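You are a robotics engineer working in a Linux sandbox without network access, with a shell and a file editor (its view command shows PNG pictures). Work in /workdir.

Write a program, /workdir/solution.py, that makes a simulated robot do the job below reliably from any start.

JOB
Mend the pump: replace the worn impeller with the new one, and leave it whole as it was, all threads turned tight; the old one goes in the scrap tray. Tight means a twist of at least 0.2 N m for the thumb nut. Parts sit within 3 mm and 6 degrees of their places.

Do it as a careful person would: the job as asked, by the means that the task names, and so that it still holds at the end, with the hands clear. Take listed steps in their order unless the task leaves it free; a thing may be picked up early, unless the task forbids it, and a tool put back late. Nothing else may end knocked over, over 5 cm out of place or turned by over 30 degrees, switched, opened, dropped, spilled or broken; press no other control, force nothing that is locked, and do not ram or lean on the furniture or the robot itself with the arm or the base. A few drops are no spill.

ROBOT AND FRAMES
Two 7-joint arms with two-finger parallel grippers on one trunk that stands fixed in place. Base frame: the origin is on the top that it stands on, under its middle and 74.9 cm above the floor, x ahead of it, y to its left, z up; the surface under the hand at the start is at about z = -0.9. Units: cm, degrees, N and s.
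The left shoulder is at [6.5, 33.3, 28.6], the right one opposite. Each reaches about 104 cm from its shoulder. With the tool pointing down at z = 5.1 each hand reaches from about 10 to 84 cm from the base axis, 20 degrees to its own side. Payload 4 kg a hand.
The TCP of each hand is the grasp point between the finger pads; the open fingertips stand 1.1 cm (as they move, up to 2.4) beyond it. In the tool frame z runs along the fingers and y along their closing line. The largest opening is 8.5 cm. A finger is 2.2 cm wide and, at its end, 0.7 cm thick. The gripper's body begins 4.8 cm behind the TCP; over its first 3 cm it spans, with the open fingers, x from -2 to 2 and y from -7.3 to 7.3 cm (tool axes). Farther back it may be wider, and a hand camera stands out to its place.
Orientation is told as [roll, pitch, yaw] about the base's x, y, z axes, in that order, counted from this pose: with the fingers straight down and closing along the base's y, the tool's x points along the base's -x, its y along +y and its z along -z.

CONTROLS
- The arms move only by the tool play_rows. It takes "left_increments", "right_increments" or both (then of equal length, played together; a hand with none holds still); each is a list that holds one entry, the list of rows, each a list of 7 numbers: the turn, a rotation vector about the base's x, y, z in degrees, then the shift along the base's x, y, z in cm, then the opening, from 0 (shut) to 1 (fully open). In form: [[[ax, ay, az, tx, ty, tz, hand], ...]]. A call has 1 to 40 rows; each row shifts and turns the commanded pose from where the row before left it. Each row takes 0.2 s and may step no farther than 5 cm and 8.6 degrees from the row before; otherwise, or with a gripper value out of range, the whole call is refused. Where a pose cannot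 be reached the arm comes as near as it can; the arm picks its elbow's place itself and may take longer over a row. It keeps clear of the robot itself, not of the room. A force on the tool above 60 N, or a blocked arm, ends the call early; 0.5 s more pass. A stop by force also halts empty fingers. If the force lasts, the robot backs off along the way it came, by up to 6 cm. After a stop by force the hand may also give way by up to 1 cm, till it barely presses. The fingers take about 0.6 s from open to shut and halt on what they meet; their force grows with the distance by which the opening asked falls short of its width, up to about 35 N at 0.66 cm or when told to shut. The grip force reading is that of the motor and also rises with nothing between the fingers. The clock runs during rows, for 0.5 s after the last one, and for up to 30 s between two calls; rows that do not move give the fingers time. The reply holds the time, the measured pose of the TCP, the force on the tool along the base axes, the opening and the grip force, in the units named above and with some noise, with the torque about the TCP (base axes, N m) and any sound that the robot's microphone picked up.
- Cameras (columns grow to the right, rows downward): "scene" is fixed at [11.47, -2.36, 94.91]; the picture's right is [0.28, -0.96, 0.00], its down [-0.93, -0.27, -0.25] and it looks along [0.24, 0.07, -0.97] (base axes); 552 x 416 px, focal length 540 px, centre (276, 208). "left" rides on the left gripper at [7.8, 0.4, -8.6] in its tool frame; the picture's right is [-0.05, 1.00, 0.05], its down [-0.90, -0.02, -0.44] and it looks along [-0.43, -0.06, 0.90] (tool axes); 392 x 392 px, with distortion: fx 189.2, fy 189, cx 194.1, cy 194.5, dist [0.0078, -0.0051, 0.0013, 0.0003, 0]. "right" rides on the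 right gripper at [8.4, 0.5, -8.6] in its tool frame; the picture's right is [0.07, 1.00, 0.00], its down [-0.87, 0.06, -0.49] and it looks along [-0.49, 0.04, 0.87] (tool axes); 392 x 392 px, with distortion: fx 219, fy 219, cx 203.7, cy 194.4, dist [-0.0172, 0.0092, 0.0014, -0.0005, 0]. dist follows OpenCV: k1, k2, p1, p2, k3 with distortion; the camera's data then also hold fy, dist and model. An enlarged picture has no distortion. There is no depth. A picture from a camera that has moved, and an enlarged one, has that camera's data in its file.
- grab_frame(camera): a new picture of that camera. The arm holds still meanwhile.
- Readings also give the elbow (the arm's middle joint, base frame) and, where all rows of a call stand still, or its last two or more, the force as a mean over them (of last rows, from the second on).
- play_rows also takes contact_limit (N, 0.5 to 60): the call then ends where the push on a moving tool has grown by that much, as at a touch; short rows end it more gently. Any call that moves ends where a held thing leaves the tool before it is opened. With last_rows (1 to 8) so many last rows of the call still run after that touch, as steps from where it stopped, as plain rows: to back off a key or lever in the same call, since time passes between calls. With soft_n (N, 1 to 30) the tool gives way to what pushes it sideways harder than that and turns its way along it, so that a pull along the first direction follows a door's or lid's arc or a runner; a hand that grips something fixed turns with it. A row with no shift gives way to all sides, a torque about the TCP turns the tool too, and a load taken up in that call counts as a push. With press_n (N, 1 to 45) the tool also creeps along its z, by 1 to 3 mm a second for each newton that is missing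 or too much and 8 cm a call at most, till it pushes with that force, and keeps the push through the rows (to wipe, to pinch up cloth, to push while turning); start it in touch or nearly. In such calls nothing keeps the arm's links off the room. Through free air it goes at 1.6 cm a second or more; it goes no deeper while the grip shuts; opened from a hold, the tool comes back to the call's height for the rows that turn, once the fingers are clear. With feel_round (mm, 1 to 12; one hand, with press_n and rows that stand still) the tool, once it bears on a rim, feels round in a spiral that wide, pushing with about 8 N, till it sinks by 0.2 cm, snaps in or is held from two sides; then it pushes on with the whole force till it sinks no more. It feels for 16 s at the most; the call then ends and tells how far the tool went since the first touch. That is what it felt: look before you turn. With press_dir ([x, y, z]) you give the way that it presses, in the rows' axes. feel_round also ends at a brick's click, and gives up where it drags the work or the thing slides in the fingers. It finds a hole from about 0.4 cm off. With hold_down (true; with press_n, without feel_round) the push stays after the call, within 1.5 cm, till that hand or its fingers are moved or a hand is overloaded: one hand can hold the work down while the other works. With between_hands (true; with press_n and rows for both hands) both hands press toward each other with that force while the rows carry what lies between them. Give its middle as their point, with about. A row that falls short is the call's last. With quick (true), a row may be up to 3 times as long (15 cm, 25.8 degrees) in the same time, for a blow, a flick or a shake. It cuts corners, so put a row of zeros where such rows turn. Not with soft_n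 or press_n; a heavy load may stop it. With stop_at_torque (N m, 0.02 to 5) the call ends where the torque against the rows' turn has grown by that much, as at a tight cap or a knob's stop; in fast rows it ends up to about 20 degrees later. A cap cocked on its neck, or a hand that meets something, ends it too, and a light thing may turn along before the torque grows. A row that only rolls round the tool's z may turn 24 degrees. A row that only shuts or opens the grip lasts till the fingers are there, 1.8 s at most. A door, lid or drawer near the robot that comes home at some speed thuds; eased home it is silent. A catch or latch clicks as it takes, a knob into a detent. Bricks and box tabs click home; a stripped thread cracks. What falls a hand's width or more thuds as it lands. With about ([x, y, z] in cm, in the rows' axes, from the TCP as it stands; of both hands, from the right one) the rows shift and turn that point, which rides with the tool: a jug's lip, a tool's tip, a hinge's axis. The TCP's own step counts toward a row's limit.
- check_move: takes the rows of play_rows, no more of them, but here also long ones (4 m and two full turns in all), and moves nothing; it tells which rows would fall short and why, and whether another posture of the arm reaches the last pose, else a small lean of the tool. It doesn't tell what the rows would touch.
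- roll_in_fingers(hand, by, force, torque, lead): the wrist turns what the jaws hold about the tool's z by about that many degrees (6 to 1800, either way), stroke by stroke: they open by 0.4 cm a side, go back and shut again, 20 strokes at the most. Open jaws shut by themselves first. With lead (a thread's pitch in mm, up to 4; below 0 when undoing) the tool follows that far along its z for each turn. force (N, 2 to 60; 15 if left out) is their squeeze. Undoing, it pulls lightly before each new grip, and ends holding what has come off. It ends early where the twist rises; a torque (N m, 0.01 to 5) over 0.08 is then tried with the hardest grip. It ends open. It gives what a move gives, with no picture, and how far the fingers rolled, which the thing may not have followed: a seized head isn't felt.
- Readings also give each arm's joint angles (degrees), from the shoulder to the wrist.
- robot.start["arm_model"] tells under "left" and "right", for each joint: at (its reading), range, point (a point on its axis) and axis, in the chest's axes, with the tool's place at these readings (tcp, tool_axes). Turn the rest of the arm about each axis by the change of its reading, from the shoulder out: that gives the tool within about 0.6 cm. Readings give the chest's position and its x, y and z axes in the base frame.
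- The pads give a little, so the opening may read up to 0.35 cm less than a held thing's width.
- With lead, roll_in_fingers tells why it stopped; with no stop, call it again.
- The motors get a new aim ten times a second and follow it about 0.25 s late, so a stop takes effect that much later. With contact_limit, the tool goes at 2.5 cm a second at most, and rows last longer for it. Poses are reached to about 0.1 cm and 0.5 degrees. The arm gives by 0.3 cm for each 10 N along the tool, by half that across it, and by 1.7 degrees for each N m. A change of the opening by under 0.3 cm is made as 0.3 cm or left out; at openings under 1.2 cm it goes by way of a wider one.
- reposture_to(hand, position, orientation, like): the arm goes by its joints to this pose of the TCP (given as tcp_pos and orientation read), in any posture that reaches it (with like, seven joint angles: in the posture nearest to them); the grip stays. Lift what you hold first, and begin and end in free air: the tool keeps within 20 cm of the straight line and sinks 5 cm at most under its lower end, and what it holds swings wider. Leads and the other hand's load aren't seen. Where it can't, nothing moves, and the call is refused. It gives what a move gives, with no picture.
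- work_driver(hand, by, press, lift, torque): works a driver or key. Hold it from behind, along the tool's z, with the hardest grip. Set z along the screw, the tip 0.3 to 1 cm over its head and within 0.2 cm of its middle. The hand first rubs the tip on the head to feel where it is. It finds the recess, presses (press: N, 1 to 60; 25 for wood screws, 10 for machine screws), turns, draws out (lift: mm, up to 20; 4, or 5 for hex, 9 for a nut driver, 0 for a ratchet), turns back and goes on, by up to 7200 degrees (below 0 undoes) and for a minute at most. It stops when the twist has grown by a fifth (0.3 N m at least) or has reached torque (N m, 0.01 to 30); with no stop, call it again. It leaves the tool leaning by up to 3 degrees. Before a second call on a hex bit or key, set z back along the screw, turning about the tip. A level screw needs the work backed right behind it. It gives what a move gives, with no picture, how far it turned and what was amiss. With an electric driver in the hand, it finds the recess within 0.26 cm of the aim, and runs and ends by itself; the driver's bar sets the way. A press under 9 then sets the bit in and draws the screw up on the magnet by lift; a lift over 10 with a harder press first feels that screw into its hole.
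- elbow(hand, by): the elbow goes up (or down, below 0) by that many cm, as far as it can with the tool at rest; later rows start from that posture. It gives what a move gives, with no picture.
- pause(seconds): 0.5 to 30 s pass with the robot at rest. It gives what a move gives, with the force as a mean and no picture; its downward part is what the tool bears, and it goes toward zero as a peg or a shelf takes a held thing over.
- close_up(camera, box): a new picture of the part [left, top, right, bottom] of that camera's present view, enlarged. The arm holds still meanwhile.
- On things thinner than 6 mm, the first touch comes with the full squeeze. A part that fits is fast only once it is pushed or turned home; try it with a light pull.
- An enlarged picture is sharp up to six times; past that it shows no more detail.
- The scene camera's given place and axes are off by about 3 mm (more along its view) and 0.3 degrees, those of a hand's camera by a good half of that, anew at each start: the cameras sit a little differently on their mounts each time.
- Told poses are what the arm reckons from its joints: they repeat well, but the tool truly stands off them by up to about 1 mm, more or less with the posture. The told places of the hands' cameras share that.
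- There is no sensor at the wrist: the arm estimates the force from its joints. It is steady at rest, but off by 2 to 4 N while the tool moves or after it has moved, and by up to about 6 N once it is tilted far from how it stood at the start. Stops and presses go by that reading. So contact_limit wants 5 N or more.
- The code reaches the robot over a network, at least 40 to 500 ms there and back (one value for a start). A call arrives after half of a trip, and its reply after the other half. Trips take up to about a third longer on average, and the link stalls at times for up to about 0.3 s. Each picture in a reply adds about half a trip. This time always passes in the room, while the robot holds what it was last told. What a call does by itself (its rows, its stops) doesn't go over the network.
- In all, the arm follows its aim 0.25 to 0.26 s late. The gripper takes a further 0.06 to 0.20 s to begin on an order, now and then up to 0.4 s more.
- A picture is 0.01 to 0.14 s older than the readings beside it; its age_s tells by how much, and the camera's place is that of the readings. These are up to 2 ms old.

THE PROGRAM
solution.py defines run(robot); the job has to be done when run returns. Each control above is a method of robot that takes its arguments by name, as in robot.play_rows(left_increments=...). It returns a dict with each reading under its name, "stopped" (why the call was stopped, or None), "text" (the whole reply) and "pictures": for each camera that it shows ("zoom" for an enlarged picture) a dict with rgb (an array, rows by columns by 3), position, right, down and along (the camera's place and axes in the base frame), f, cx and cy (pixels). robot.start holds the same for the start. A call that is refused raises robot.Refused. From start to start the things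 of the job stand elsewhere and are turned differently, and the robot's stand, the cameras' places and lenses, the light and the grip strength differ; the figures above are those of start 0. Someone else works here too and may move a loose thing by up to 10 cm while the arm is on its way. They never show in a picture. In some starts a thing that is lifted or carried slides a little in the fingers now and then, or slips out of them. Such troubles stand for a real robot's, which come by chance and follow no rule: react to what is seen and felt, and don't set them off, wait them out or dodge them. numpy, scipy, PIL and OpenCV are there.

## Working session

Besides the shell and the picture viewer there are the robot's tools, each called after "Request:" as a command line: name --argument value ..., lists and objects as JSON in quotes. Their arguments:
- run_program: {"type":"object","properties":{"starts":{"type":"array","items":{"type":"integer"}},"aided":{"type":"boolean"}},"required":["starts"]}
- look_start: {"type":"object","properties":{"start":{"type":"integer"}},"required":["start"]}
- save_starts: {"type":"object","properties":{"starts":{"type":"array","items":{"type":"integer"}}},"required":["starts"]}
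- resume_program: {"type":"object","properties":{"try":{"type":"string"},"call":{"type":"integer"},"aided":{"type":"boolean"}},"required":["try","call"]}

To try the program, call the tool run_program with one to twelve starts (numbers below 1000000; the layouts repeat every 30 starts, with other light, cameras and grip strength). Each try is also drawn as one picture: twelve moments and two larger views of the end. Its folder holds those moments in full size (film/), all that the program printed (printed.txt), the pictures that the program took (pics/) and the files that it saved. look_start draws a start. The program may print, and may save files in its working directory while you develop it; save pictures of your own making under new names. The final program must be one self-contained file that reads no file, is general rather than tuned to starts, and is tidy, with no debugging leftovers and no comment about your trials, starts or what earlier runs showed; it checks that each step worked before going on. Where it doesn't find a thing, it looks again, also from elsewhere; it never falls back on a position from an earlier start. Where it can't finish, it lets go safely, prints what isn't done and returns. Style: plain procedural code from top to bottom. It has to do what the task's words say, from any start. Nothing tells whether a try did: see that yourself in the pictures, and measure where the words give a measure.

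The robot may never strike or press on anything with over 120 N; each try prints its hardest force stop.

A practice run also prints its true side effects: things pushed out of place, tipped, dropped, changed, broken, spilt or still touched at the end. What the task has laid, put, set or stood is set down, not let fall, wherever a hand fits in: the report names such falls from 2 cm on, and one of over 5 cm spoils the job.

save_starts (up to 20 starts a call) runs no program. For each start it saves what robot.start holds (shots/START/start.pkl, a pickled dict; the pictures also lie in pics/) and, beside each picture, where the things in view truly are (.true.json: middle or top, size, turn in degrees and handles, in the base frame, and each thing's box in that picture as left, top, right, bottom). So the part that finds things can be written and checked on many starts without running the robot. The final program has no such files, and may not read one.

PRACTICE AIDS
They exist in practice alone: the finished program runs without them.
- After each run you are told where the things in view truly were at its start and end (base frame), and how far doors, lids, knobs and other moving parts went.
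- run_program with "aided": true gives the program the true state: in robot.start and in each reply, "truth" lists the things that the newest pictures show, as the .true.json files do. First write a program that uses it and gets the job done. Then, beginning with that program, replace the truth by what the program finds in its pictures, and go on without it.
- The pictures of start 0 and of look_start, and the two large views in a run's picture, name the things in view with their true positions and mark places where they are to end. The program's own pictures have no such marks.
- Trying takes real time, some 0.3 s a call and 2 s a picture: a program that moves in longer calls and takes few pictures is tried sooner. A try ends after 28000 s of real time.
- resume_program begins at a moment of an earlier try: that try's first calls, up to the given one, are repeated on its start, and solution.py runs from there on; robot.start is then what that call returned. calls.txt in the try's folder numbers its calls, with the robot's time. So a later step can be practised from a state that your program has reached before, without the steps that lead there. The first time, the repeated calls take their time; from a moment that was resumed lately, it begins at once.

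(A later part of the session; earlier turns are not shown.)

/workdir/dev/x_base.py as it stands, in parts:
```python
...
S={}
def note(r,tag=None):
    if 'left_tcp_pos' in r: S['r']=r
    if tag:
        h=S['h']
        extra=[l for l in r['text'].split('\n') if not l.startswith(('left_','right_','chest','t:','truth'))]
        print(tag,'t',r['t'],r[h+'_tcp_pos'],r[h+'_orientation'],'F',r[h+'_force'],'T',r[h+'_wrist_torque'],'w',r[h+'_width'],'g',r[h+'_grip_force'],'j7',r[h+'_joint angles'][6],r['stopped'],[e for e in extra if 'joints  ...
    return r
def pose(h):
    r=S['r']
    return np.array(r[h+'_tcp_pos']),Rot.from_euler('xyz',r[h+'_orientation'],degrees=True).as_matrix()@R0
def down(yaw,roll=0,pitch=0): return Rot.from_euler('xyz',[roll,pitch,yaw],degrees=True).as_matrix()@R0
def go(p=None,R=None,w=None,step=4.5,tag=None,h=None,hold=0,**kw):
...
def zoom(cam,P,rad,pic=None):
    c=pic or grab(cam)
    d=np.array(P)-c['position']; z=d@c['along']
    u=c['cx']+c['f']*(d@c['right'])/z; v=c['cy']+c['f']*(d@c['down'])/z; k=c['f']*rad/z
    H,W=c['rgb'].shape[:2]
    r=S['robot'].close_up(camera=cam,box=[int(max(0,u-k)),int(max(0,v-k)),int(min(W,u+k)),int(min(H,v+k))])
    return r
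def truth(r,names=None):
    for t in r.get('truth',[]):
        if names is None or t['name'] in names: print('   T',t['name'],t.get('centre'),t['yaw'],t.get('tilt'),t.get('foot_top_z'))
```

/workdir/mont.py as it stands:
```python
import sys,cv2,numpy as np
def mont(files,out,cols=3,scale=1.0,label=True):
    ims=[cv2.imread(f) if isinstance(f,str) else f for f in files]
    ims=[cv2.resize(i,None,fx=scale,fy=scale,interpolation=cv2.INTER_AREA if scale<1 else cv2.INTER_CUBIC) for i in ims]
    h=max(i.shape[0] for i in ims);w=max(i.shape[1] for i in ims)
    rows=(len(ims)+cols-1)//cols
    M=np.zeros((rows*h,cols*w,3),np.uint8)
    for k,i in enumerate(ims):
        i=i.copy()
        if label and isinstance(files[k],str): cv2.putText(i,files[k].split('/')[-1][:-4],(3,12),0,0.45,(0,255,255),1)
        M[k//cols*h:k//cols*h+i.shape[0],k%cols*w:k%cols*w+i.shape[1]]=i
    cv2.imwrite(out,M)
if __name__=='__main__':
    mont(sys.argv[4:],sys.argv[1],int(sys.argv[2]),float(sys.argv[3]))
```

Request:
resume_program --try "004_start0" --call 29 --aided true

```text
start 0: the program ran to its end; ended at 189 s after 18 calls; force stops 0; side effects: wr pump nut1 is still touched; picture: runs/006_start0/film.png
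truly, at the start (base frame, cm): impeller middle [37.4, 15.0, 0.2], turned 132.0 degrees; inlet ring middle [33.1, 5.8, 7.9], turned -98.0 degrees; pump cover middle [33.1, 5.8, 10.6], turned -98.0 degrees; retaining cap middle [33.1, 5.8, 8.9], turned -98.0 degrees; thumb nut middle [34.0, 12.1, 9.1], turned -164.0 degrees; thumb nut middle [32.2, -0.5, 9.1], turned -168.0 degrees; worn impeller middle [33.1, 5.8, 6.9], turned -98.0 degrees; scrap top [38.2, -11.3, -0.5], turned 29.0 degrees; scrap tray middle [38.2, -11.3, 0.5], turned 29.0 degrees; travel wash tube middle [60.2, -28.5, 6.1], turned 70.0 degrees; leaflet middle [64.8, 5.7, 11.5], turned -81.0 degrees
truly, at the end (base frame, cm): impeller middle [37.4, 15.0, 0.2], turned 132.0 degrees; inlet ring middle [33.1, 5.8, 7.9], turned -98.0 degrees; pump cover middle [33.2, 5.9, 10.6], turned -98.0 degrees; retaining cap middle [33.1, 5.8, 8.9], turned -98.0 degrees; thumb nut middle [34.0, 12.1, 9.1], turned -164.0 degrees; thumb nut middle [32.2, -0.5, 13.1], turned -155.0 degrees; scrap top [38.2, -11.3, -0.5], turned 29.0 degrees; scrap tray middle [38.2, -11.3, 0.5], turned 29.0 degrees; leaflet middle [64.8, 5.7, 11.5], turned -81.0 degrees; travel wash tube middle [60.2, -28.5, 6.1], turned 70.0 degrees
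s t 133.8 [32.16, -0.46, 11.48] [-0.7, 0.8, 92.1] F [1.1, -0.7, -0.1] T [0.2, -0.05, -0.07] w 3.74 g 0.1 j7 170.7 None []
y-98 t 139.5 [32.27, -0.51, 11.22] [0.1, 0.3, -97.7] F [-0.8, -0.2, -0.2] T [0.15, -0.3, -0.03] w 3.74 g 0.0 j7 16.2 None []
roll t 167.3 [32.18, -0.53, 11.3] [0.0, -0.5, 82.0] F [0.2, 1.0, -0.1] T [-0.02, -0.07, -0.12] w 3.74 g 0.0 j7 162.5 None ['fingers rolled: -360.0', 'strokes: 3']
   T thumb nut [34.0, 12.1, 9.1] -164.0 0 [8.3, 9.8]
   T thumb nut [32.2, -0.5, 9.5] 16.0 0 [8.7, 10.2]
roll t 186.2 [32.14, -0.51, 11.89] [-0.1, -0.3, 91.8] F [0.1, -0.8, -0.9] T [0.1, -0.09, -0.25] w 2.48 g 34.5 j7 171.3 it has come off its thread and is still held ['fingers rolled: -190.0', 'strokes: 2', 'stopped: it has come off its thread and is still held']
   T thumb nut [34.0, 12.1, 9.1] -164.0 0 [8.3, 9.8]
   T thumb nut [32.2, -0.5, 10.1] -155.0 0 [9.3, 10.8]
up t 188.5 [32.17, -0.52, 14.89] [-0.1, -0.3, 91.8] F [0.1, -0.1, -1.6] T [0.07, -0.08, -0.25] w 2.48 g 21.2 j7 171.4 None []
```

```bash
cd /workdir && tail -1 runs/006_start0/calls.txt && cat > dev/x1.py <<'E'
def run(robot):
    S['robot']=robot; S['h']='right'; note(robot.pause(seconds=0.5),'s'); S['wright']=0
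    go(R=down(0)); go([22,-5,15]); go([22,-5,2.5])
    go([22,-5,0],step=0.2,contact_limit=6,tag='place nut')
    go(w=4.5,hold=3); truth(zoom('right',[22,-5,0],3),['thumb nut'])
    go([22,-5,20]); go([30,-25,30])
    S['h']='left'
    go([34,12.1,25],down(82),w=4.2); go([34,12.1,13]); go([34,12.1,11.0],step=0.5,contact_limit=8,tag='dn')
    zoom('left',[34,12.1,9],3)
    for k in range(6):
        r=note(robot.roll_in_fingers(hand='left',by=-1800,force=30,lead=-0.8),'roll')
        truth(robot.grab_frame(camera='right'),['thumb nut'])
        if r['left_grip_force']>3: break
    S['wleft']=0
    go([34,12.1,18]); go([22,14,18],down(90)); go([22,14,2.5]); go([22,14,0],step=0.2,contact_limit=6,tag='place nut')
    go(w=4.5,hold=3); go([22,14,20]); 
    go([33.1,5.8,20],down(82),w=5); zoom('left',[33.1,5.8,12],5)
    go([33.1,5.8,13.8],step=0.5,contact_limit=8,tag='dn')
    go(w=0,hold=2,tag='grip'); zoom('left',[33.1,5.8,12],7)
    go([33.1,5.8,18],step=0.5,contact_limit=15,tag='lift')
    go([33.1,5.8,24]); zoom('right',[33.1,5.8,21],9); zoom('left',[33.1,5.8,21],9)
    go([22,4,24],down(172)); zoom('right',[22,4,21],9)
    go([20,4,6]); go([20,4,3],step=0.2,contact_limit=6,tag='place cover')
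    go(w=5,hold=3); go([20,4,20])
    for y in (172,82,-8):
        go([33.1,5.8,14],down(y),w=8.5); r=zoom('left',[33.1,5.8,8],8)
    truth(r)
    zoom('scene',[33.1,5.8,8],8)
E
cat dev/x_base.py dev/x1.py > solution.py
```

```text
47 188.9 s close_up
```

Request:
resume_program --try "006_start0" --call 47 --aided true

```text
start 0: the program crashed; ended at 567 s after 44 calls; force stops 0; side effects: wr pump cover is still touched; picture: runs/007_start0/film.png
truly, at the start (base frame, cm): impeller middle [37.4, 15.0, 0.2], turned 132.0 degrees; inlet ring middle [33.1, 5.8, 7.9], turned -98.0 degrees; pump cover middle [33.1, 5.8, 10.6], turned -98.0 degrees; retaining cap middle [33.1, 5.8, 8.9], turned -98.0 degrees; thumb nut middle [34.0, 12.1, 9.1], turned -164.0 degrees; thumb nut middle [32.2, -0.5, 9.1], turned -168.0 degrees; worn impeller middle [33.1, 5.8, 6.9], turned -98.0 degrees; scrap top [38.2, -11.3, -0.5], turned 29.0 degrees; scrap tray middle [38.2, -11.3, 0.5], turned 29.0 degrees; travel wash tube middle [60.2, -28.5, 6.1], turned 70.0 degrees; leaflet middle [64.8, 5.7, 11.5], turned -81.0 degrees
truly, at the end (base frame, cm): impeller middle [37.4, 15.0, 0.2], turned 132.0 degrees; inlet ring middle [33.1, 5.8, 7.9], turned -98.0 degrees; pump cover middle [33.1, 5.7, 20.8], turned -98.0 degrees; retaining cap middle [33.1, 5.8, 8.9], turned -98.0 degrees; thumb nut middle [34.0, 12.1, 19.1], turned -62.0 degrees; thumb nut middle [22.0, -4.9, -0.2], turned 114.0 degrees; worn impeller middle [33.1, 5.8, 6.9], turned -98.0 degrees; scrap top [38.2, -11.3, -0.5], turned 29.0 degrees; scrap tray middle [38.2, -11.3, 0.5], turned 29.0 degrees; leaflet middle [64.8, 5.7, 11.5], turned -81.0 degrees; travel wash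 tube middle [60.2, -28.5, 6.1], turned 70.0 degrees
nut [34.0, 12.1, 9.5] -62.0 0 [8.8, 10.3]
   T thumb nut [22.0, -4.9, -0.2] 114.0 0 [-0.9, 0.6]
roll t 498.3 [33.95, 11.98, 11.37] [0.2, 0.2, -122.2] F [0.2, 2.3, 0.0] T [-0.47, 0.08, -0.06] w 3.67 g 0.1 j7 -66.9 it turns too hard, or the strokes slip, at about 0.60 N m ['fingers rolled: -163.0', 'strokes: 6', 'stopped: it turns too hard, or the strokes slip, at about 0.60 N m']
   T thumb nut [34.0, 12.1, 9.5] -61.0 0 [8.8, 10.3]
   T thumb nut [22.0, -4.9, -0.2] 114.0 0 [-0.9, 0.6]
roll t 544.0 [33.94, 11.95, 11.37] [0.4, 0.3, -118.0] F [1.8, 0.9, -0.8] T [-0.08, 0.24, -0.02] w 3.74 g 0.0 j7 -74.6 it turns too hard, or the strokes slip, at about 0.61 N m ['fingers rolled: -144.0', 'strokes: 6', 'stopped: it turns too hard, or the strokes slip, at about 0.61 N m']
   T thumb nut [34.0, 12.1, 9.5] -62.0 0 [8.8, 10.3]
   T thumb nut [22.0, -4.9, -0.2] 114.0 0 [-0.9, 0.6]
place nut t 552.9 [22.07, 13.99, 1.49] [-0.3, -0.1, 89.9] F [0.8, 1.4, 0.5] T [-0.18, 0.29, -0.02] w 0.0 g 28.1 j7 56.9 stopped in row 8 (left hand): the force on the tool changed by as much as was asked; the commanded pose now lies on the row's line, as far along as the tool got ["stopped in row 8 (left hand): the force on the tool changed by as much as was asked; the commanded pose now lies on the row's line, as far along as the tool got"]
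dn t 561.3 [33.1, 5.83, 13.88] [0.2, -0.1, 82.2] F [0.1, 0.9, 1.2] T [-0.24, 0.11, -0.01] w 5.0 g 0.0 j7 62.6 None []
grip t 562.8 [33.09, 5.84, 13.86] [0.2, -0.1, 82.2] F [0.1, 0.8, 1.4] T [-0.22, 0.12, 0.0] w 3.01 g 34.9 j7 62.6 None []
lift t 565.5 [33.1, 5.85, 18.03] [0.2, -0.1, 82.2] F [0.7, 0.9, -0.8] T [-0.21, 0.22, -0.12] w 3.01 g 35.3 j7 60.5 None []
Traceback (most recent call last):
  File "solution.py", line 61, in run
    go([33.1,5.8,24]); zoom('right',[33.1,5.8,21],9); zoom('left',[33.1,5.8,21],9)
                       ~~~~^^^^^^^^^^^^^^^^^^^^^^^^^
  File "solution.py", line 36, in zoom
    r=S['robot'].close_up(camera=cam,box=[int(max(0,u-k)),int(max(0,v-k)),int(min(W,u+k)),int(min(H,v+k))])
Refused: 405 is not a number from 0 to 392
```

```bash
cd /workdir; cut -c1-260 runs/007_start0/printed.txt | grep -v "22.0, -4.9" | head -14; python3 mont.py v.png 4 0.75 runs/007_start0/film/*.png
```

```text
s t 190.0 [32.15, -0.52, 14.89] [-0.1, -0.2, 91.8] F [0.1, -0.2, -1.6] T [0.07, -0.08, -0.27] w 2.48 g 22.0 j7 171.4 None []
place nut t 197.2 [21.97, -4.95, 1.66] [-0.1, -0.2, 0.2] F [-0.1, 0.6, 0.1] T [-0.12, -0.17, 0.06] w 2.48 g 33.5 j7 63.6 stopped in row 7 (right hand): the force on the tool changed by as much as was asked; the commanded pose now lies on the row's line, as far
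   T thumb nut [34.0, 12.1, 9.1] -164.0 0 [8.3, 9.8]
dn t 208.4 [34.0, 12.1, 11.05] [0.1, 0.1, 82.1] F [0.3, 0.6, -1.1] T [-0.1, -0.02, 0.04] w 4.17 g 0.2 j7 70.7 None []
roll t 270.8 [34.01, 12.04, 11.22] [-0.7, 0.1, 11.8] F [0.7, 1.1, -0.8] T [-0.38, 0.13, 0.02] w 3.74 g 0.1 j7 -173.4 None ['fingers rolled: -830.0', 'strokes: 5']
   T thumb nut [34.0, 12.1, 9.3] -55.0 0 [8.5, 10.0]
roll t 340.6 [33.99, 12.02, 11.33] [-0.1, -0.1, 12.3] F [0.2, 2.4, 0.9] T [-0.47, 0.07, -0.02] w 3.74 g 0.0 j7 -175.3 None ['fingers rolled: -720.0', 'strokes: 5']
   T thumb nut [34.0, 12.1, 9.5] -57.0 0 [8.7, 10.2]
roll t 405.7 [33.95, 12.0, 11.38] [0.0, 0.3, -147.5] F [0.3, 2.0, 0.0] T [-0.36, 0.01, -0.08] w 3.67 g 0.0 j7 -47.7 it turns too hard, or the strokes slip, at about 0.60 N m ['fingers rolled: -360.0', 'strokes: 6', 'stopped: it turns too hard, or the strokes s
   T thumb nut [34.0, 12.1, 9.5] -61.0 0 [8.8, 10.3]
roll t 452.5 [33.98, 12.02, 11.38] [0.1, 0.2, -135.5] F [0.7, 1.9, -1.3] T [-0.31, 0.12, 0.0] w 3.71 g 0.0 j7 -60.9 it turns too hard, or the strokes slip, at about 0.62 N m ['fingers rolled: -172.0', 'strokes: 6', 'stopped: it turns too hard, or the strokes s
   T thumb nut [34.0, 12.1, 9.5] -62.0 0 [8.8, 10.3]
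roll t 498.3 [33.95, 11.98, 11.37] [0.2, 0.2, -122.2] F [0.2, 2.3, 0.0] T [-0.47, 0.08, -0.06] w 3.67 g 0.1 j7 -66.9 it turns too hard, or the strokes slip, at about 0.60 N m ['fingers rolled: -163.0', 'strokes: 6', 'stopped: it turns too hard, or the strokes 
   T thumb nut [34.0, 12.1, 9.5] -61.0 0 [8.8, 10.3]
```

View /workdir/v.png

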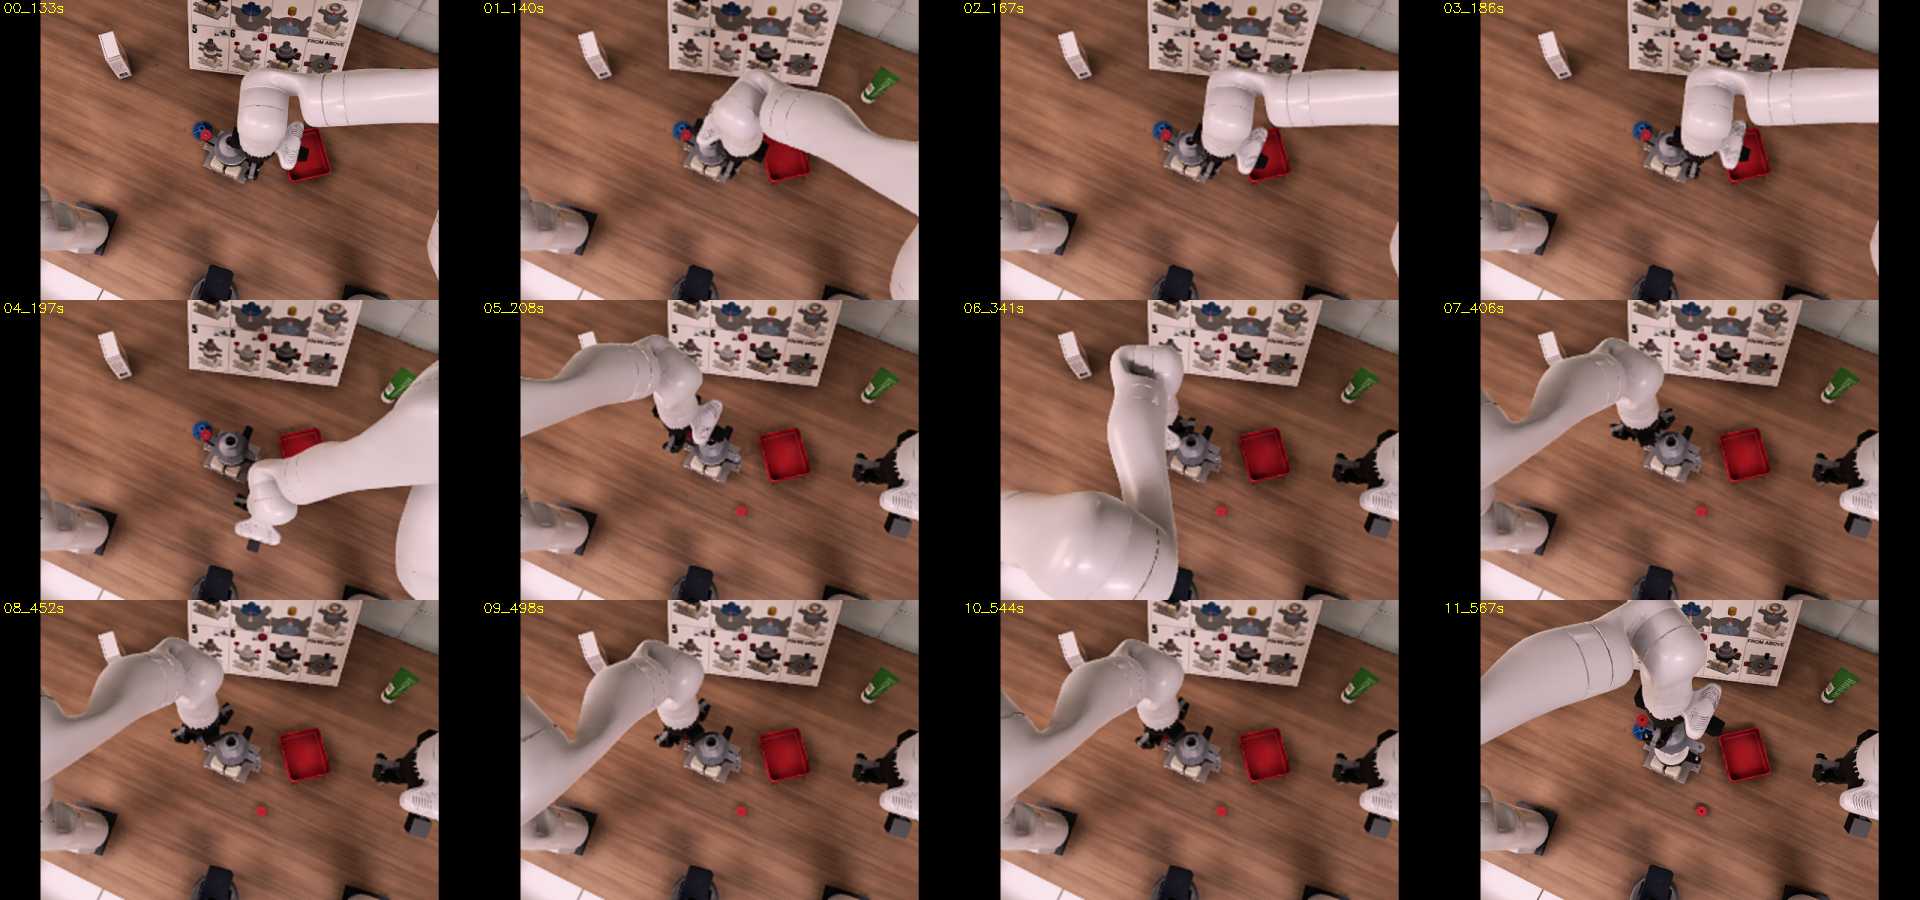

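```bash
cd /workdir && sed -n '58,70p' runs/007_start0/calls.txt | tr '\n' ';' ; python3 - <<'E'
import re
s=open('/workdir/dev/x_base.py').read()
s=s.replace("box=[int(max(0,u-k)),int(max(0,v-k)),int(min(W,u+k)),int(min(H,v+k))]","box=[int(np.clip(u-k,0,W-20)),int(np.clip(v-k,0,H-20)),int(np.clip(u+k,20,W)),int(np.clip(v+k,20,H))]")
s=s.replace("r['stopped'],[e for e in extra if 'joints allow' not in e])","(r['stopped'] or '')[:90],[e[:200] for e in extra if 'joints allow' not in e and not e.startswith('stopped')])")
open('/workdir/dev/x_base.py','w').write(s)
E
cat > dev/x1.py <<'E'
import time
def run(robot):
    t0=time.time()
    S['robot']=robot; S['h']='left'; note(robot.pause(seconds=0.5),'s'); S['wleft']=4.2
    go([34,12.1,11.0],down(22),tag='pre')
    for k in range(22):
        rows=[[0,0,0,0,0,0,0]]+[[0,0,24,0,0,0,0]]*5+[[0]*7]*2
        r=note(robot.play_rows(left_increments=[rows]),'turn')
        r=note(robot.play_rows(left_increments=[[[0,0,0,0,0,0.15,0]]*2+[[0]*7]*2]),'pull')
        if r['left_force'][2]>-4: break
        w=3.8/8.5
        rows=[[0,0,0,0,0,-0.27,0],[0,0,0,0,0,0,w]]+[[0,0,-24,0,0,0,w]]*5
        r=note(robot.play_rows(left_increments=[rows]),'back' if k<3 else None)
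    truth(robot.grab_frame(camera='right'),['thumb nut'])
    print(k,time.time()-t0)
    S['wleft']=0
    go([34,12.1,13],step=0.3,contact_limit=8,tag='up')
    go([34,12.1,18]); go([22,14,18],down(90)); go([22,14,2.5]); go([22,14,0],step=0.2,contact_limit=6,tag='place nut')
    go(w=4.5,hold=3); go([22,14,20]); 
    go([33.1,5.8,20],down(82),w=5); zoom('left',[33.1,5.8,12],5)
    go([33.1,5.8,13.8],step=0.5,contact_limit=8)
    go(w=0,hold=2,tag='grip'); zoom('left',[33.1,5.8,12],7)
    go([33.1,5.8,18],step=0.5,contact_limit=15,tag='lift')
    go([33.1,5.8,24]); zoom('left',[33.1,5.8,21],9)
    go([22,4,24],down(172)); 
    go([20,4,6]); go([20,4,3],step=0.2,contact_limit=6,tag='place cover')
    go(w=5,hold=3); go([20,4,20])
    for y in (172,82,-8):
        go([33.1,5.8,14],down(y),w=8.5); r=zoom('left',[33.1,5.8,8],8)
    truth(r,['pump cover','inlet ring'])
    zoom('scene',[33.1,5.8,8],8)
    print(time.time()-t0)
E
cat dev/x_base.py dev/x1.py > solution.py; grep -n "208\." runs/007_start0/calls.txt
```

```text
58 205.5 s play_rows;59 206.8 s play_rows;60 208.4 s play_rows;61 208.5 s grab_frame;62 208.6 s close_up;63 270.8 s roll_in_fingers;64 270.9 s grab_frame;65 340.6 s roll_in_fingers;66 340.7 s grab_frame;67 405.7 s roll_in_fingers;68 405.8 s grab_frame;69 452.5 s roll_in_fingers;70 452.6 s grab_frame;60:60 208.4 s play_rows
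61:61 208.5 s grab_frame
62:62 208.6 s close_up
```

Request:
resume_program --try "007_start0" --call 62 --aided true

```text
start 0: the program ran to its end; ended at 284 s after 51 calls; force stops 1, the hardest at 74 N; side effects: wr pump nut0 was turned back after it was tightened; picture: runs/008_start0/film.png
truly, at the start (base frame, cm): impeller middle [37.4, 15.0, 0.2], turned 132.0 degrees; inlet ring middle [33.1, 5.8, 7.9], turned -98.0 degrees; pump cover middle [33.1, 5.8, 10.6], turned -98.0 degrees; retaining cap middle [33.1, 5.8, 8.9], turned -98.0 degrees; thumb nut middle [34.0, 12.1, 9.1], turned -164.0 degrees; thumb nut middle [32.2, -0.5, 9.1], turned -168.0 degrees; worn impeller middle [33.1, 5.8, 6.9], turned -98.0 degrees; scrap top [38.2, -11.3, -0.5], turned 29.0 degrees; scrap tray middle [38.2, -11.3, 0.5], turned 29.0 degrees; travel wash tube middle [60.2, -28.5, 6.1], turned 70.0 degrees; leaflet middle [64.8, 5.7, 11.5], turned -81.0 degrees
truly, at the end (base frame, cm): impeller middle [37.4, 15.0, 0.2], turned 132.0 degrees; inlet ring middle [33.2, 5.9, 7.9], turned -98.0 degrees; pump cover middle [33.1, 5.8, 10.6], turned -98.0 degrees; thumb nut middle [34.0, 12.1, 9.2], turned 65.0 degrees; thumb nut middle [22.0, -4.9, -0.2], turned 114.0 degrees; scrap top [38.2, -11.3, -0.5], turned 29.0 degrees; scrap tray middle [38.2, -11.3, 0.5], turned 29.0 degrees; leaflet middle [64.8, 5.7, 11.5], turned -81.0 degrees; travel wash tube middle [60.2, -28.5, 6.1], turned 70.0 degrees; brush heads box middle [48.6, 41.2, 4.6], turned -144.0 degrees
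 w 3.74 g 0.0 j7 119.6  []
turn t 221.9 [33.92, 12.09, 11.04] [0.1, 0.0, 142.3] F [-2.6, 2.2, 1.5] T [-0.2, 0.16, 0.07] w 2.52 g 34.8 j7 60.5  []
pull t 223.3 [33.93, 12.09, 11.04] [0.2, -0.1, 142.1] F [-2.6, 1.3, -6.8] T [-0.23, 0.14, 0.06] w 2.52 g 34.5 j7 60.5  []
back t 225.8 [34.08, 12.04, 11.09] [0.0, -0.3, 21.5] F [0.7, 2.6, -0.2] T [-0.37, 0.14, 0.08] w 3.74 g 0.1 j7 119.5  []
turn t 228.5 [33.9, 12.1, 11.0] [0.2, -0.4, 142.3] F [-1.1, 5.1, -0.5] T [0.03, 0.27, 0.05] w 2.48 g 34.9 j7 60.2  []
pull t 229.9 [33.91, 12.1, 11.0] [0.4, -0.6, 142.3] F [0.4, 4.1, -8.4] T [0.04, 0.38, 0.02] w 2.48 g 35.2 j7 60.1  []
back t 232.6 [34.05, 12.07, 11.01] [0.1, -0.4, 21.8] F [1.0, 1.9, -0.2] T [-0.37, 0.06, -0.02] w 3.74 g 0.1 j7 119.0  []
turn t 235.5 [33.9, 12.07, 11.05] [0.2, -0.2, 142.4] F [-0.2, 3.7, 0.0] T [-0.23, 0.15, 0.08] w 2.48 g 34.6 j7 60.3  []
pull t 236.9 [33.91, 12.07, 11.05] [0.4, -0.4, 142.0] F [-0.1, 1.2, -8.6] T [-0.22, 0.14, 0.1] w 2.48 g 35.1 j7 60.4  []
turn t 242.4 [33.89, 12.1, 11.14] [0.1, -0.2, 142.2] F [-5.1, 5.6, 4.0] T [-0.18, 0.16, 0.04] w 2.52 g 35.1 j7 60.1  []
pull t 243.7 [33.89, 12.1, 11.13] [0.0, -0.2, 142.2] F [-3.3, 4.3, -3.0] T [-0.19, 0.13, 0.05] w 2.52 g 34.6 j7 59.9  []
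   T thumb nut [34.0, 12.1, 9.2] 77.0 0 [8.5, 10.0]
   T thumb nut [22.0, -4.9, -0.2] 114.0 0 [-0.9, 0.6]
4 50.53836917877197
up t 244.9 [33.9, 12.1, 11.13] [0.0, -0.3, 142.4] F [-2.9, 3.7, 0.7] T [-0.19, 0.28, 0.05] w 2.52 g 35.3 j7 59.5 stopped in row 3 (left hand): the force on the tool changed by as much as was asked; the c []
place nut t 250.3 [22.0, 14.09, 1.5] [-0.5, -0.6, 126.9] F [1.9, 1.4, 3.0] T [-0.23, 0.39, 0.0] w 0.0 g 28.6 j7 90.1 stopped in row 7 (left hand): the force on the tool changed by as much as was asked; the c ['stops so far: 1, the hardest at 74 N']
grip t 260.4 [33.08, 5.86, 13.82] [0.0, -0.2, 81.9] F [-0.7, 1.5, 1.1] T [-0.18, 0.06, -0.04] w 3.01 g 34.4 j7 94.9  ['stops so far: 1, the hardest at 74 N']
lift t 262.2 [33.12, 6.33, 14.71] [0.0, -0.6, 82.1] F [0.5, 2.3, 0.0] T [-0.37, 0.12, -0.05] w 3.01 g 35.0 j7 93.6 stopped in row 5 (left hand): the force on the tool changed by as much as was asked; the c ['stops so far: 1, the hardest at 74 N']
place cover t 271.4 [19.9, 3.95, 2.97] [-0.1, 0.2, 171.8] F [1.9, 1.3, 1.2] T [-0.35, 0.38, -0.02] w 0.0 g 28.4 j7 13.0  ['stops so far: 1, the hardest at 74 N']
   T inlet ring [33.2, 5.9, 7.9] -98.0 0 [6.9, 8.9]
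   T pump cover [33.1, 5.8, 10.6] -98.0 0 [7.8, 13.5]
85.60305643081665
```

```bash
cd /workdir && python3 - <<'E'
s=open('dev/x1.py').read()
s=s.replace("[rows]),'turn')","[rows]),'turn' if k>13 else None); z=r['left_tcp_pos'][2]").replace("*2]),'pull')","*2]),'pull' if k>13 else None)").replace("if r['left_force'][2]>-4: break","if r['left_tcp_pos'][2]>z+0.15: break").replace("'back' if k<3 else None","None")
s=s.replace("go([34,12.1,13],step=0.3,contact_limit=8,tag='up')","if go([34,12.1,13],step=0.3,contact_limit=8,tag='up')['stopped']: return")
open('dev/x1.py','w').write(s)
E
cat dev/x_base.py dev/x1.py > solution.py; head -4 runs/008_start0/printed.txt
```

```text
s t 209.7 [34.02, 12.09, 11.08] [0.0, 0.1, 82.1] F [0.2, 0.4, -1.0] T [-0.09, -0.05, 0.04] w 4.17 g 0.1 j7 70.7  []
pre t 212.0 [34.05, 12.05, 10.96] [0.0, -0.3, 21.9] F [-0.3, 0.4, 0.6] T [0.06, -0.04, -0.03] w 4.17 g 0.1 j7 119.1  []
turn t 214.9 [33.88, 12.11, 10.98] [0.2, -0.3, 142.4] F [-2.5, 6.9, -0.1] T [-0.28, 0.13, -0.06] w 2.48 g 34.8 j7 60.2  []
pull t 216.3 [33.88, 12.1, 10.97] [0.2, -0.4, 142.4] F [-2.3, 5.7, -7.7] T [-0.25, 0.13, -0.06] w 2.48 g 34.9 j7 60.1  []
```

Request:
resume_program --try "007_start0" --call 62 --aided true

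```text
start 0: the program ran to its end; ended at 352 s after 81 calls; force stops 0; side effects: none; picture: runs/009_start0/film.png
truly, at the start (base frame, cm): impeller middle [37.4, 15.0, 0.2], turned 132.0 degrees; inlet ring middle [33.1, 5.8, 7.9], turned -98.0 degrees; pump cover middle [33.1, 5.8, 10.6], turned -98.0 degrees; retaining cap middle [33.1, 5.8, 8.9], turned -98.0 degrees; thumb nut middle [34.0, 12.1, 9.1], turned -164.0 degrees; thumb nut middle [32.2, -0.5, 9.1], turned -168.0 degrees; worn impeller middle [33.1, 5.8, 6.9], turned -98.0 degrees; scrap top [38.2, -11.3, -0.5], turned 29.0 degrees; scrap tray middle [38.2, -11.3, 0.5], turned 29.0 degrees; travel wash tube middle [60.2, -28.5, 6.1], turned 70.0 degrees; leaflet middle [64.8, 5.7, 11.5], turned -81.0 degrees
truly, at the end (base frame, cm): impeller middle [37.4, 15.0, 0.2], turned 132.0 degrees; inlet ring middle [33.1, 5.8, 7.9], turned -98.0 degrees; pump cover middle [20.0, 4.1, 1.9], turned -8.0 degrees; retaining cap middle [33.1, 5.8, 8.9], turned -98.0 degrees; thumb nut middle [22.0, 14.0, -0.2], turned 146.0 degrees; thumb nut middle [22.0, -4.9, -0.2], turned 114.0 degrees; worn impeller middle [33.1, 5.8, 6.9], turned -98.0 degrees; scrap top [38.2, -11.3, -0.5], turned 29.0 degrees; scrap tray middle [38.2, -11.3, 0.5], turned 29.0 degrees; leaflet middle [64.8, 5.7, 11.5], turned -81.0 degrees; travel wash tube middle [60.2, -28.5, 6.1], turned 70.0 degrees; brush heads box middle [48.6, 41.2, 4.6], turned -144.0 degrees
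s t 209.7 [34.02, 12.12, 11.08] [0.0, 0.1, 82.1] F [0.2, 0.4, -1.0] T [-0.09, -0.05, 0.04] w 4.17 g 0.0 j7 70.7  []
pre t 212.0 [34.05, 12.05, 10.98] [0.0, -0.3, 21.9] F [-0.3, 0.4, 0.6] T [0.06, -0.04, -0.03] w 4.17 g 0.1 j7 119.1  []
turn t 311.0 [33.97, 12.09, 11.41] [0.2, 0.1, 142.2] F [-3.2, 2.8, 0.4] T [-0.37, 0.16, -0.12] w 2.52 g 35.4 j7 59.9  []
pull t 312.4 [34.0, 12.06, 11.65] [0.2, 0.0, 142.1] F [-2.5, 2.7, -1.4] T [-0.38, 0.17, -0.1] w 2.52 g 35.3 j7 59.6  []
   T thumb nut [34.0, 12.1, 9.8] -162.0 0 [9.0, 10.5]
   T thumb nut [22.0, -4.9, -0.2] 114.0 0 [-0.9, 0.6]
14 107.81796336174011
up t 314.1 [34.09, 12.12, 13.08] [0.1, 0.1, 141.9] F [-0.4, 1.8, -1.6] T [-0.3, -0.18, -0.12] w 2.52 g 34.9 j7 58.1  []
place nut t 320.4 [21.99, 13.99, 1.74] [0.0, -0.2, 90.1] F [0.9, 1.6, 1.8] T [-0.27, 0.15, 0.0] w 2.52 g 34.7 j7 123.3 stopped in row 7 (left hand): the force on the tool changed by as much as was asked; the c []
grip t 330.6 [33.12, 5.79, 13.79] [-0.1, -0.1, 82.1] F [-0.3, 0.6, 0.9] T [-0.15, 0.02, 0.11] w 3.01 g 35.1 j7 95.6  []
lift t 333.2 [33.11, 5.77, 18.01] [-0.1, 0.0, 82.1] F [1.3, 0.0, -2.2] T [0.02, 0.19, 0.03] w 3.01 g 35.3 j7 91.4  []
place cover t 340.6 [20.02, 3.96, 5.07] [0.0, 0.1, 171.6] F [1.7, 0.5, 1.0] T [-0.22, 0.2, -0.05] w 3.01 g 34.2 j7 9.3 stopped in row 6 (left hand): the force on the tool changed by as much as was asked; the c []
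   T inlet ring [33.1, 5.8, 7.9] -98.0 0 [6.9, 8.9]
   T pump cover [20.0, 4.1, 1.9] -8.0 0 [-0.9, 4.8]
142.79888486862183
```

```bash
cd /workdir; tail -1 runs/009_start0/calls.txt; python3 mont.py v.png 4 0.9 runs/009_start0/pics/*zoom*.png
```

```text
143 351.6 s close_up
```

View /workdir/v.png

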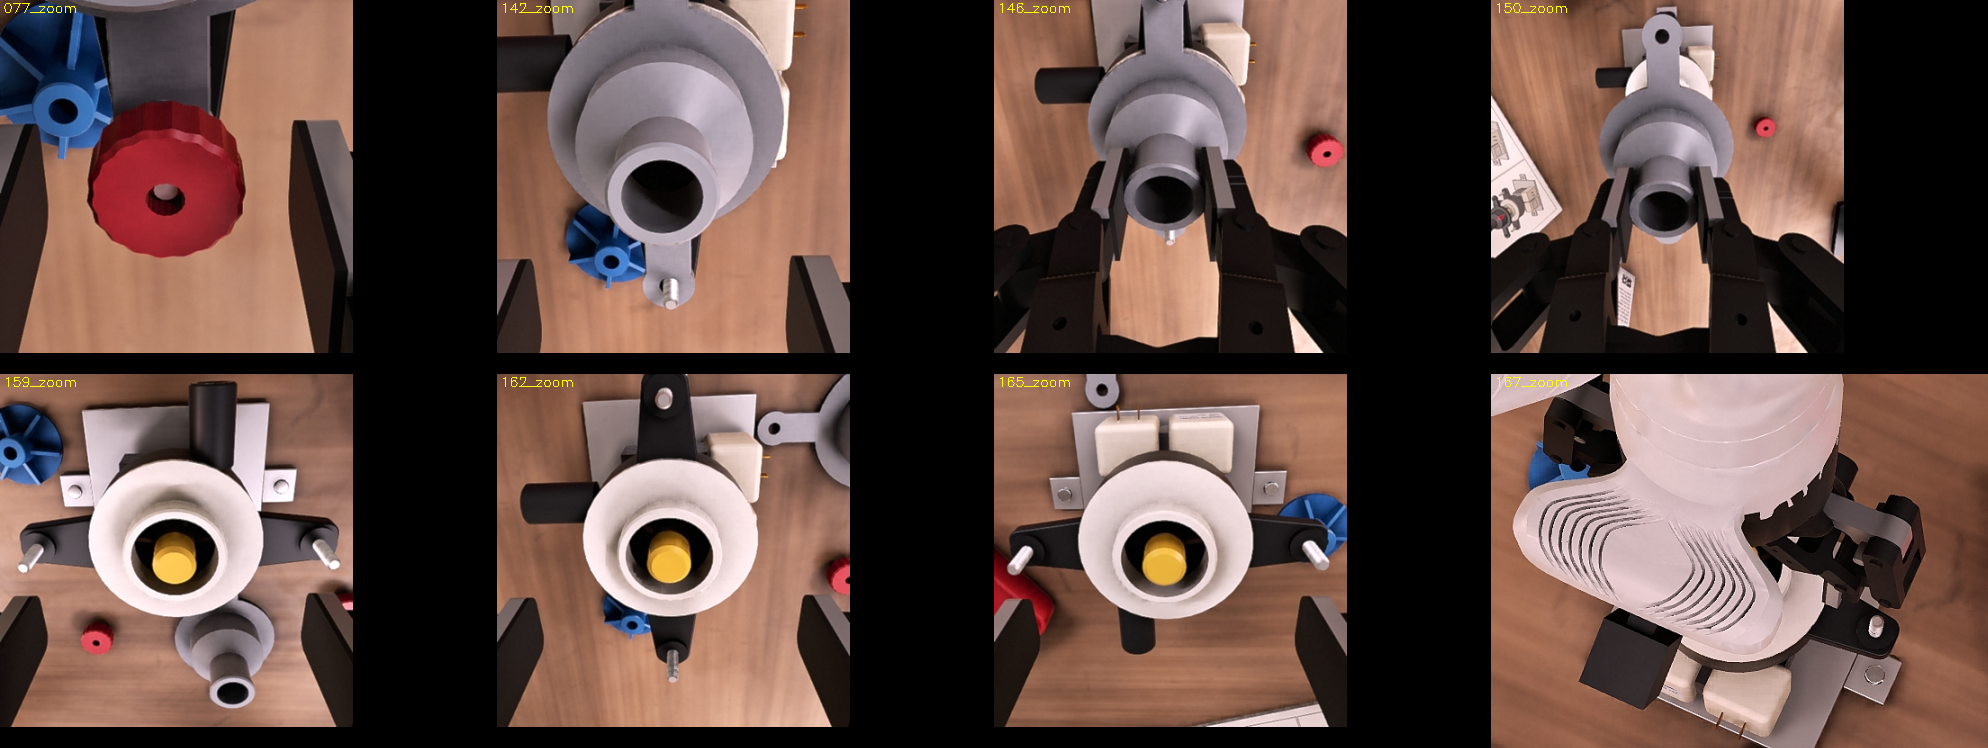

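```bash
cd /workdir && cat > dev/x1.py <<'E'
def run(robot):
    S['robot']=robot; S['h']='left'; note(robot.pause(seconds=0.5)); S['wleft']=6
    C=np.array([33.1,5.8,0]); Z=np.array([0,0,1.])
    go(C+12*Z,down(-8)); go(C+10.2*Z,step=0.4,contact_limit=8,tag='dn'); go(w=0,hold=2,tag='grip ring')
    zoom('left',C+8*Z,6)
    go(C+13*Z,step=0.4,contact_limit=30,tag='lift'); go(C+17*Z); zoom('left',C+15*Z,6)
    go([26,23,17],down(30)); go([26,23,3.5]); go([26,23,1],step=0.2,contact_limit=6,tag='place ring'); go(w=6,hold=2); go([26,23,8]); truth(zoom('left',[26,23,0],6),['inlet ring'])
    go([26,23,17]); go(C+17*Z)
    for y in (172,82,-8):
        go(C+14*Z,down(y),w=8.5); r=zoom('left',C+8*Z,4.5)
    go(w=3.2,hold=1); go(C+10.85*Z,step=0.4,contact_limit=8,tag='dn'); go(w=0,hold=2,tag='grip cap'); zoom('left',C+9*Z,3)
    for k in range(4): go(pose('left')[0]+0.25*Z,hold=2,tag='pull')
    go(C+14*Z,step=0.3,contact_limit=45,tag='lift'); go(C+17*Z); truth(zoom('left',C+15*Z,3),['retaining cap'])
    go([17,19,17],down(30)); go([17,19,3]); go([17,19,1],step=0.2,contact_limit=6,tag='place cap'); go(w=4,hold=2); go([17,19,7]); truth(zoom('left',[17,19,0],3),['retaining cap'])
    go([17,19,17]); go(C+17*Z)
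    for y in (172,82,-8):
        go(C+14*Z,down(y),w=8.5); r=zoom('left',C+8*Z,4.5)
E
cat dev/x_base.py dev/x1.py > solution.py
```

```text
(no output)
```

Request:
resume_program --try "009_start0" --call 143 --aided true

```text
start 0: the program ran to its end; ended at 422 s after 60 calls; force stops 0; side effects: wr retainer was dropped, not set down; picture: runs/010_start0/film.png
truly, at the start (base frame, cm): impeller middle [37.4, 15.0, 0.2], turned 132.0 degrees; inlet ring middle [33.1, 5.8, 7.9], turned -98.0 degrees; pump cover middle [33.1, 5.8, 10.6], turned -98.0 degrees; retaining cap middle [33.1, 5.8, 8.9], turned -98.0 degrees; thumb nut middle [34.0, 12.1, 9.1], turned -164.0 degrees; thumb nut middle [32.2, -0.5, 9.1], turned -168.0 degrees; worn impeller middle [33.1, 5.8, 6.9], turned -98.0 degrees; scrap top [38.2, -11.3, -0.5], turned 29.0 degrees; scrap tray middle [38.2, -11.3, 0.5], turned 29.0 degrees; travel wash tube middle [60.2, -28.5, 6.1], turned 70.0 degrees; leaflet middle [64.8, 5.7, 11.5], turned -81.0 degrees
truly, at the end (base frame, cm): impeller middle [37.4, 15.0, 0.2], turned 132.0 degrees; inlet ring middle [26.1, 22.8, 0.1], turned -61.0 degrees; pump cover middle [20.0, 4.1, 1.9], turned -8.0 degrees; retaining cap middle [16.9, 19.3, -0.2], turned -64.0 degrees; thumb nut middle [22.0, 14.0, -0.2], turned 146.0 degrees; thumb nut middle [22.0, -4.9, -0.2], turned 114.0 degrees; worn impeller middle [33.1, 5.8, 6.9], turned -98.0 degrees; scrap top [38.2, -11.3, -0.5], turned 29.0 degrees; scrap tray middle [38.2, -11.3, 0.5], turned 29.0 degrees; leaflet middle [64.8, 5.7, 11.5], turned -81.0 degrees; travel wash tube middle [60.2, -28.5, 6.1], turned 70.0 degrees; brush heads box middle [48.6,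 41.2, 4.6], turned -144.0 degrees
dn t 355.6 [33.17, 5.76, 10.19] [0.2, 0.0, -7.8] F [0.8, 1.2, 1.7] T [-0.29, 0.23, 0.1] w 6.05 g 0.0 j7 158.0  []
grip ring t 357.0 [33.17, 5.76, 10.2] [0.1, 0.0, -7.8] F [0.5, 1.4, 2.5] T [-0.28, 0.17, 0.1] w 4.48 g 35.2 j7 158.0  []
lift t 359.4 [33.08, 5.8, 13.05] [0.1, 0.0, -7.8] F [0.9, 0.7, -1.7] T [-0.21, 0.17, 0.02] w 4.48 g 34.6 j7 155.7  []
place ring t 370.7 [26.24, 22.87, 2.96] [0.1, 0.2, 29.7] F [1.2, 3.3, 1.9] T [-0.48, 0.24, 0.07] w 4.48 g 34.9 j7 28.2  ['left hand out of reach, approached as far as the arm can: row 19 (row 19: joint 4 at its end (1 is at the shoulder); short by 0.3 cm and 0.0 degrees)']
   T inlet ring [26.1, 22.8, 0.1] -61.0 0 [-0.9, 1.0]
dn t 390.8 [33.08, 5.86, 10.84] [0.2, 0.4, -7.7] F [-0.4, 2.6, 1.1] T [-0.42, -0.11, 0.12] w 3.15 g 0.1 j7 77.0  []
grip cap t 392.2 [33.06, 5.74, 10.87] [0.2, 0.3, -7.7] F [-0.2, 0.3, 1.2] T [-0.42, -0.04, 0.08] w 1.75 g 35.1 j7 77.0  []
pull t 393.6 [33.06, 5.74, 10.88] [0.2, 0.3, -7.7] F [1.1, -0.6, -3.9] T [-0.46, -0.07, 0.08] w 1.75 g 34.8 j7 77.0  []
pull t 394.8 [33.06, 5.74, 10.87] [0.2, 0.4, -7.7] F [2.1, -2.0, -10.8] T [-0.47, -0.09, 0.1] w 1.75 g 34.9 j7 77.0  []
pull t 395.9 [33.08, 5.74, 10.87] [0.2, 0.4, -7.6] F [3.0, -3.2, -15.7] T [-0.48, -0.11, 0.11] w 1.75 g 35.0 j7 77.0  []
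pull t 397.1 [33.09, 5.74, 10.88] [0.2, 0.4, -7.6] F [3.8, -4.6, -22.6] T [-0.55, -0.1, 0.11] w 1.75 g 34.4 j7 77.1  []
lift t 399.9 [33.08, 5.99, 14.98] [0.2, 0.2, -7.8] F [-0.4, -0.1, -0.9] T [-0.05, -0.01, -0.12] w 1.75 g 34.7 j7 79.4  ['heard: pop']
   T retaining cap [33.1, 5.9, 15.0] -101.0 1 [14.3, 15.8]
place cap t 405.5 [17.13, 18.85, 12.44] [0.4, -0.2, 30.0] F [0.4, 2.5, 1.6] T [-0.4, 0.24, -0.09] w 1.75 g 34.4 j7 44.3  ['left hand out of reach, approached as far as the arm can: row 4 (row 4: joint 4 at its end (1 is at the shoulder); short by 0.4 cm and 0.0 degrees)']
place cap t 406.9 [17.18, 18.67, 11.98] [0.4, -0.2, 30.0] F [0.6, 2.1, 1.3] T [-0.34, 0.06, 0.05] w 1.75 g 35.0 j7 39.3  ['left hand out of reach, approached as far as the arm can: row 4 (row 4: joint 4 at its end (1 is at the shoulder); short by 0.4 cm and 0.0 degrees)']
   T retaining cap [16.9, 19.3, -0.2] -64.0 0 [-0.9, 0.6]
```

```bash
cd /workdir; tail -1 runs/010_start0/calls.txt; python3 mont.py v.png 5 0.9 $(ls runs/010_start0/pics/*zoom*.png | tail -n +2)
```

```text
203 422.1 s close_up
```

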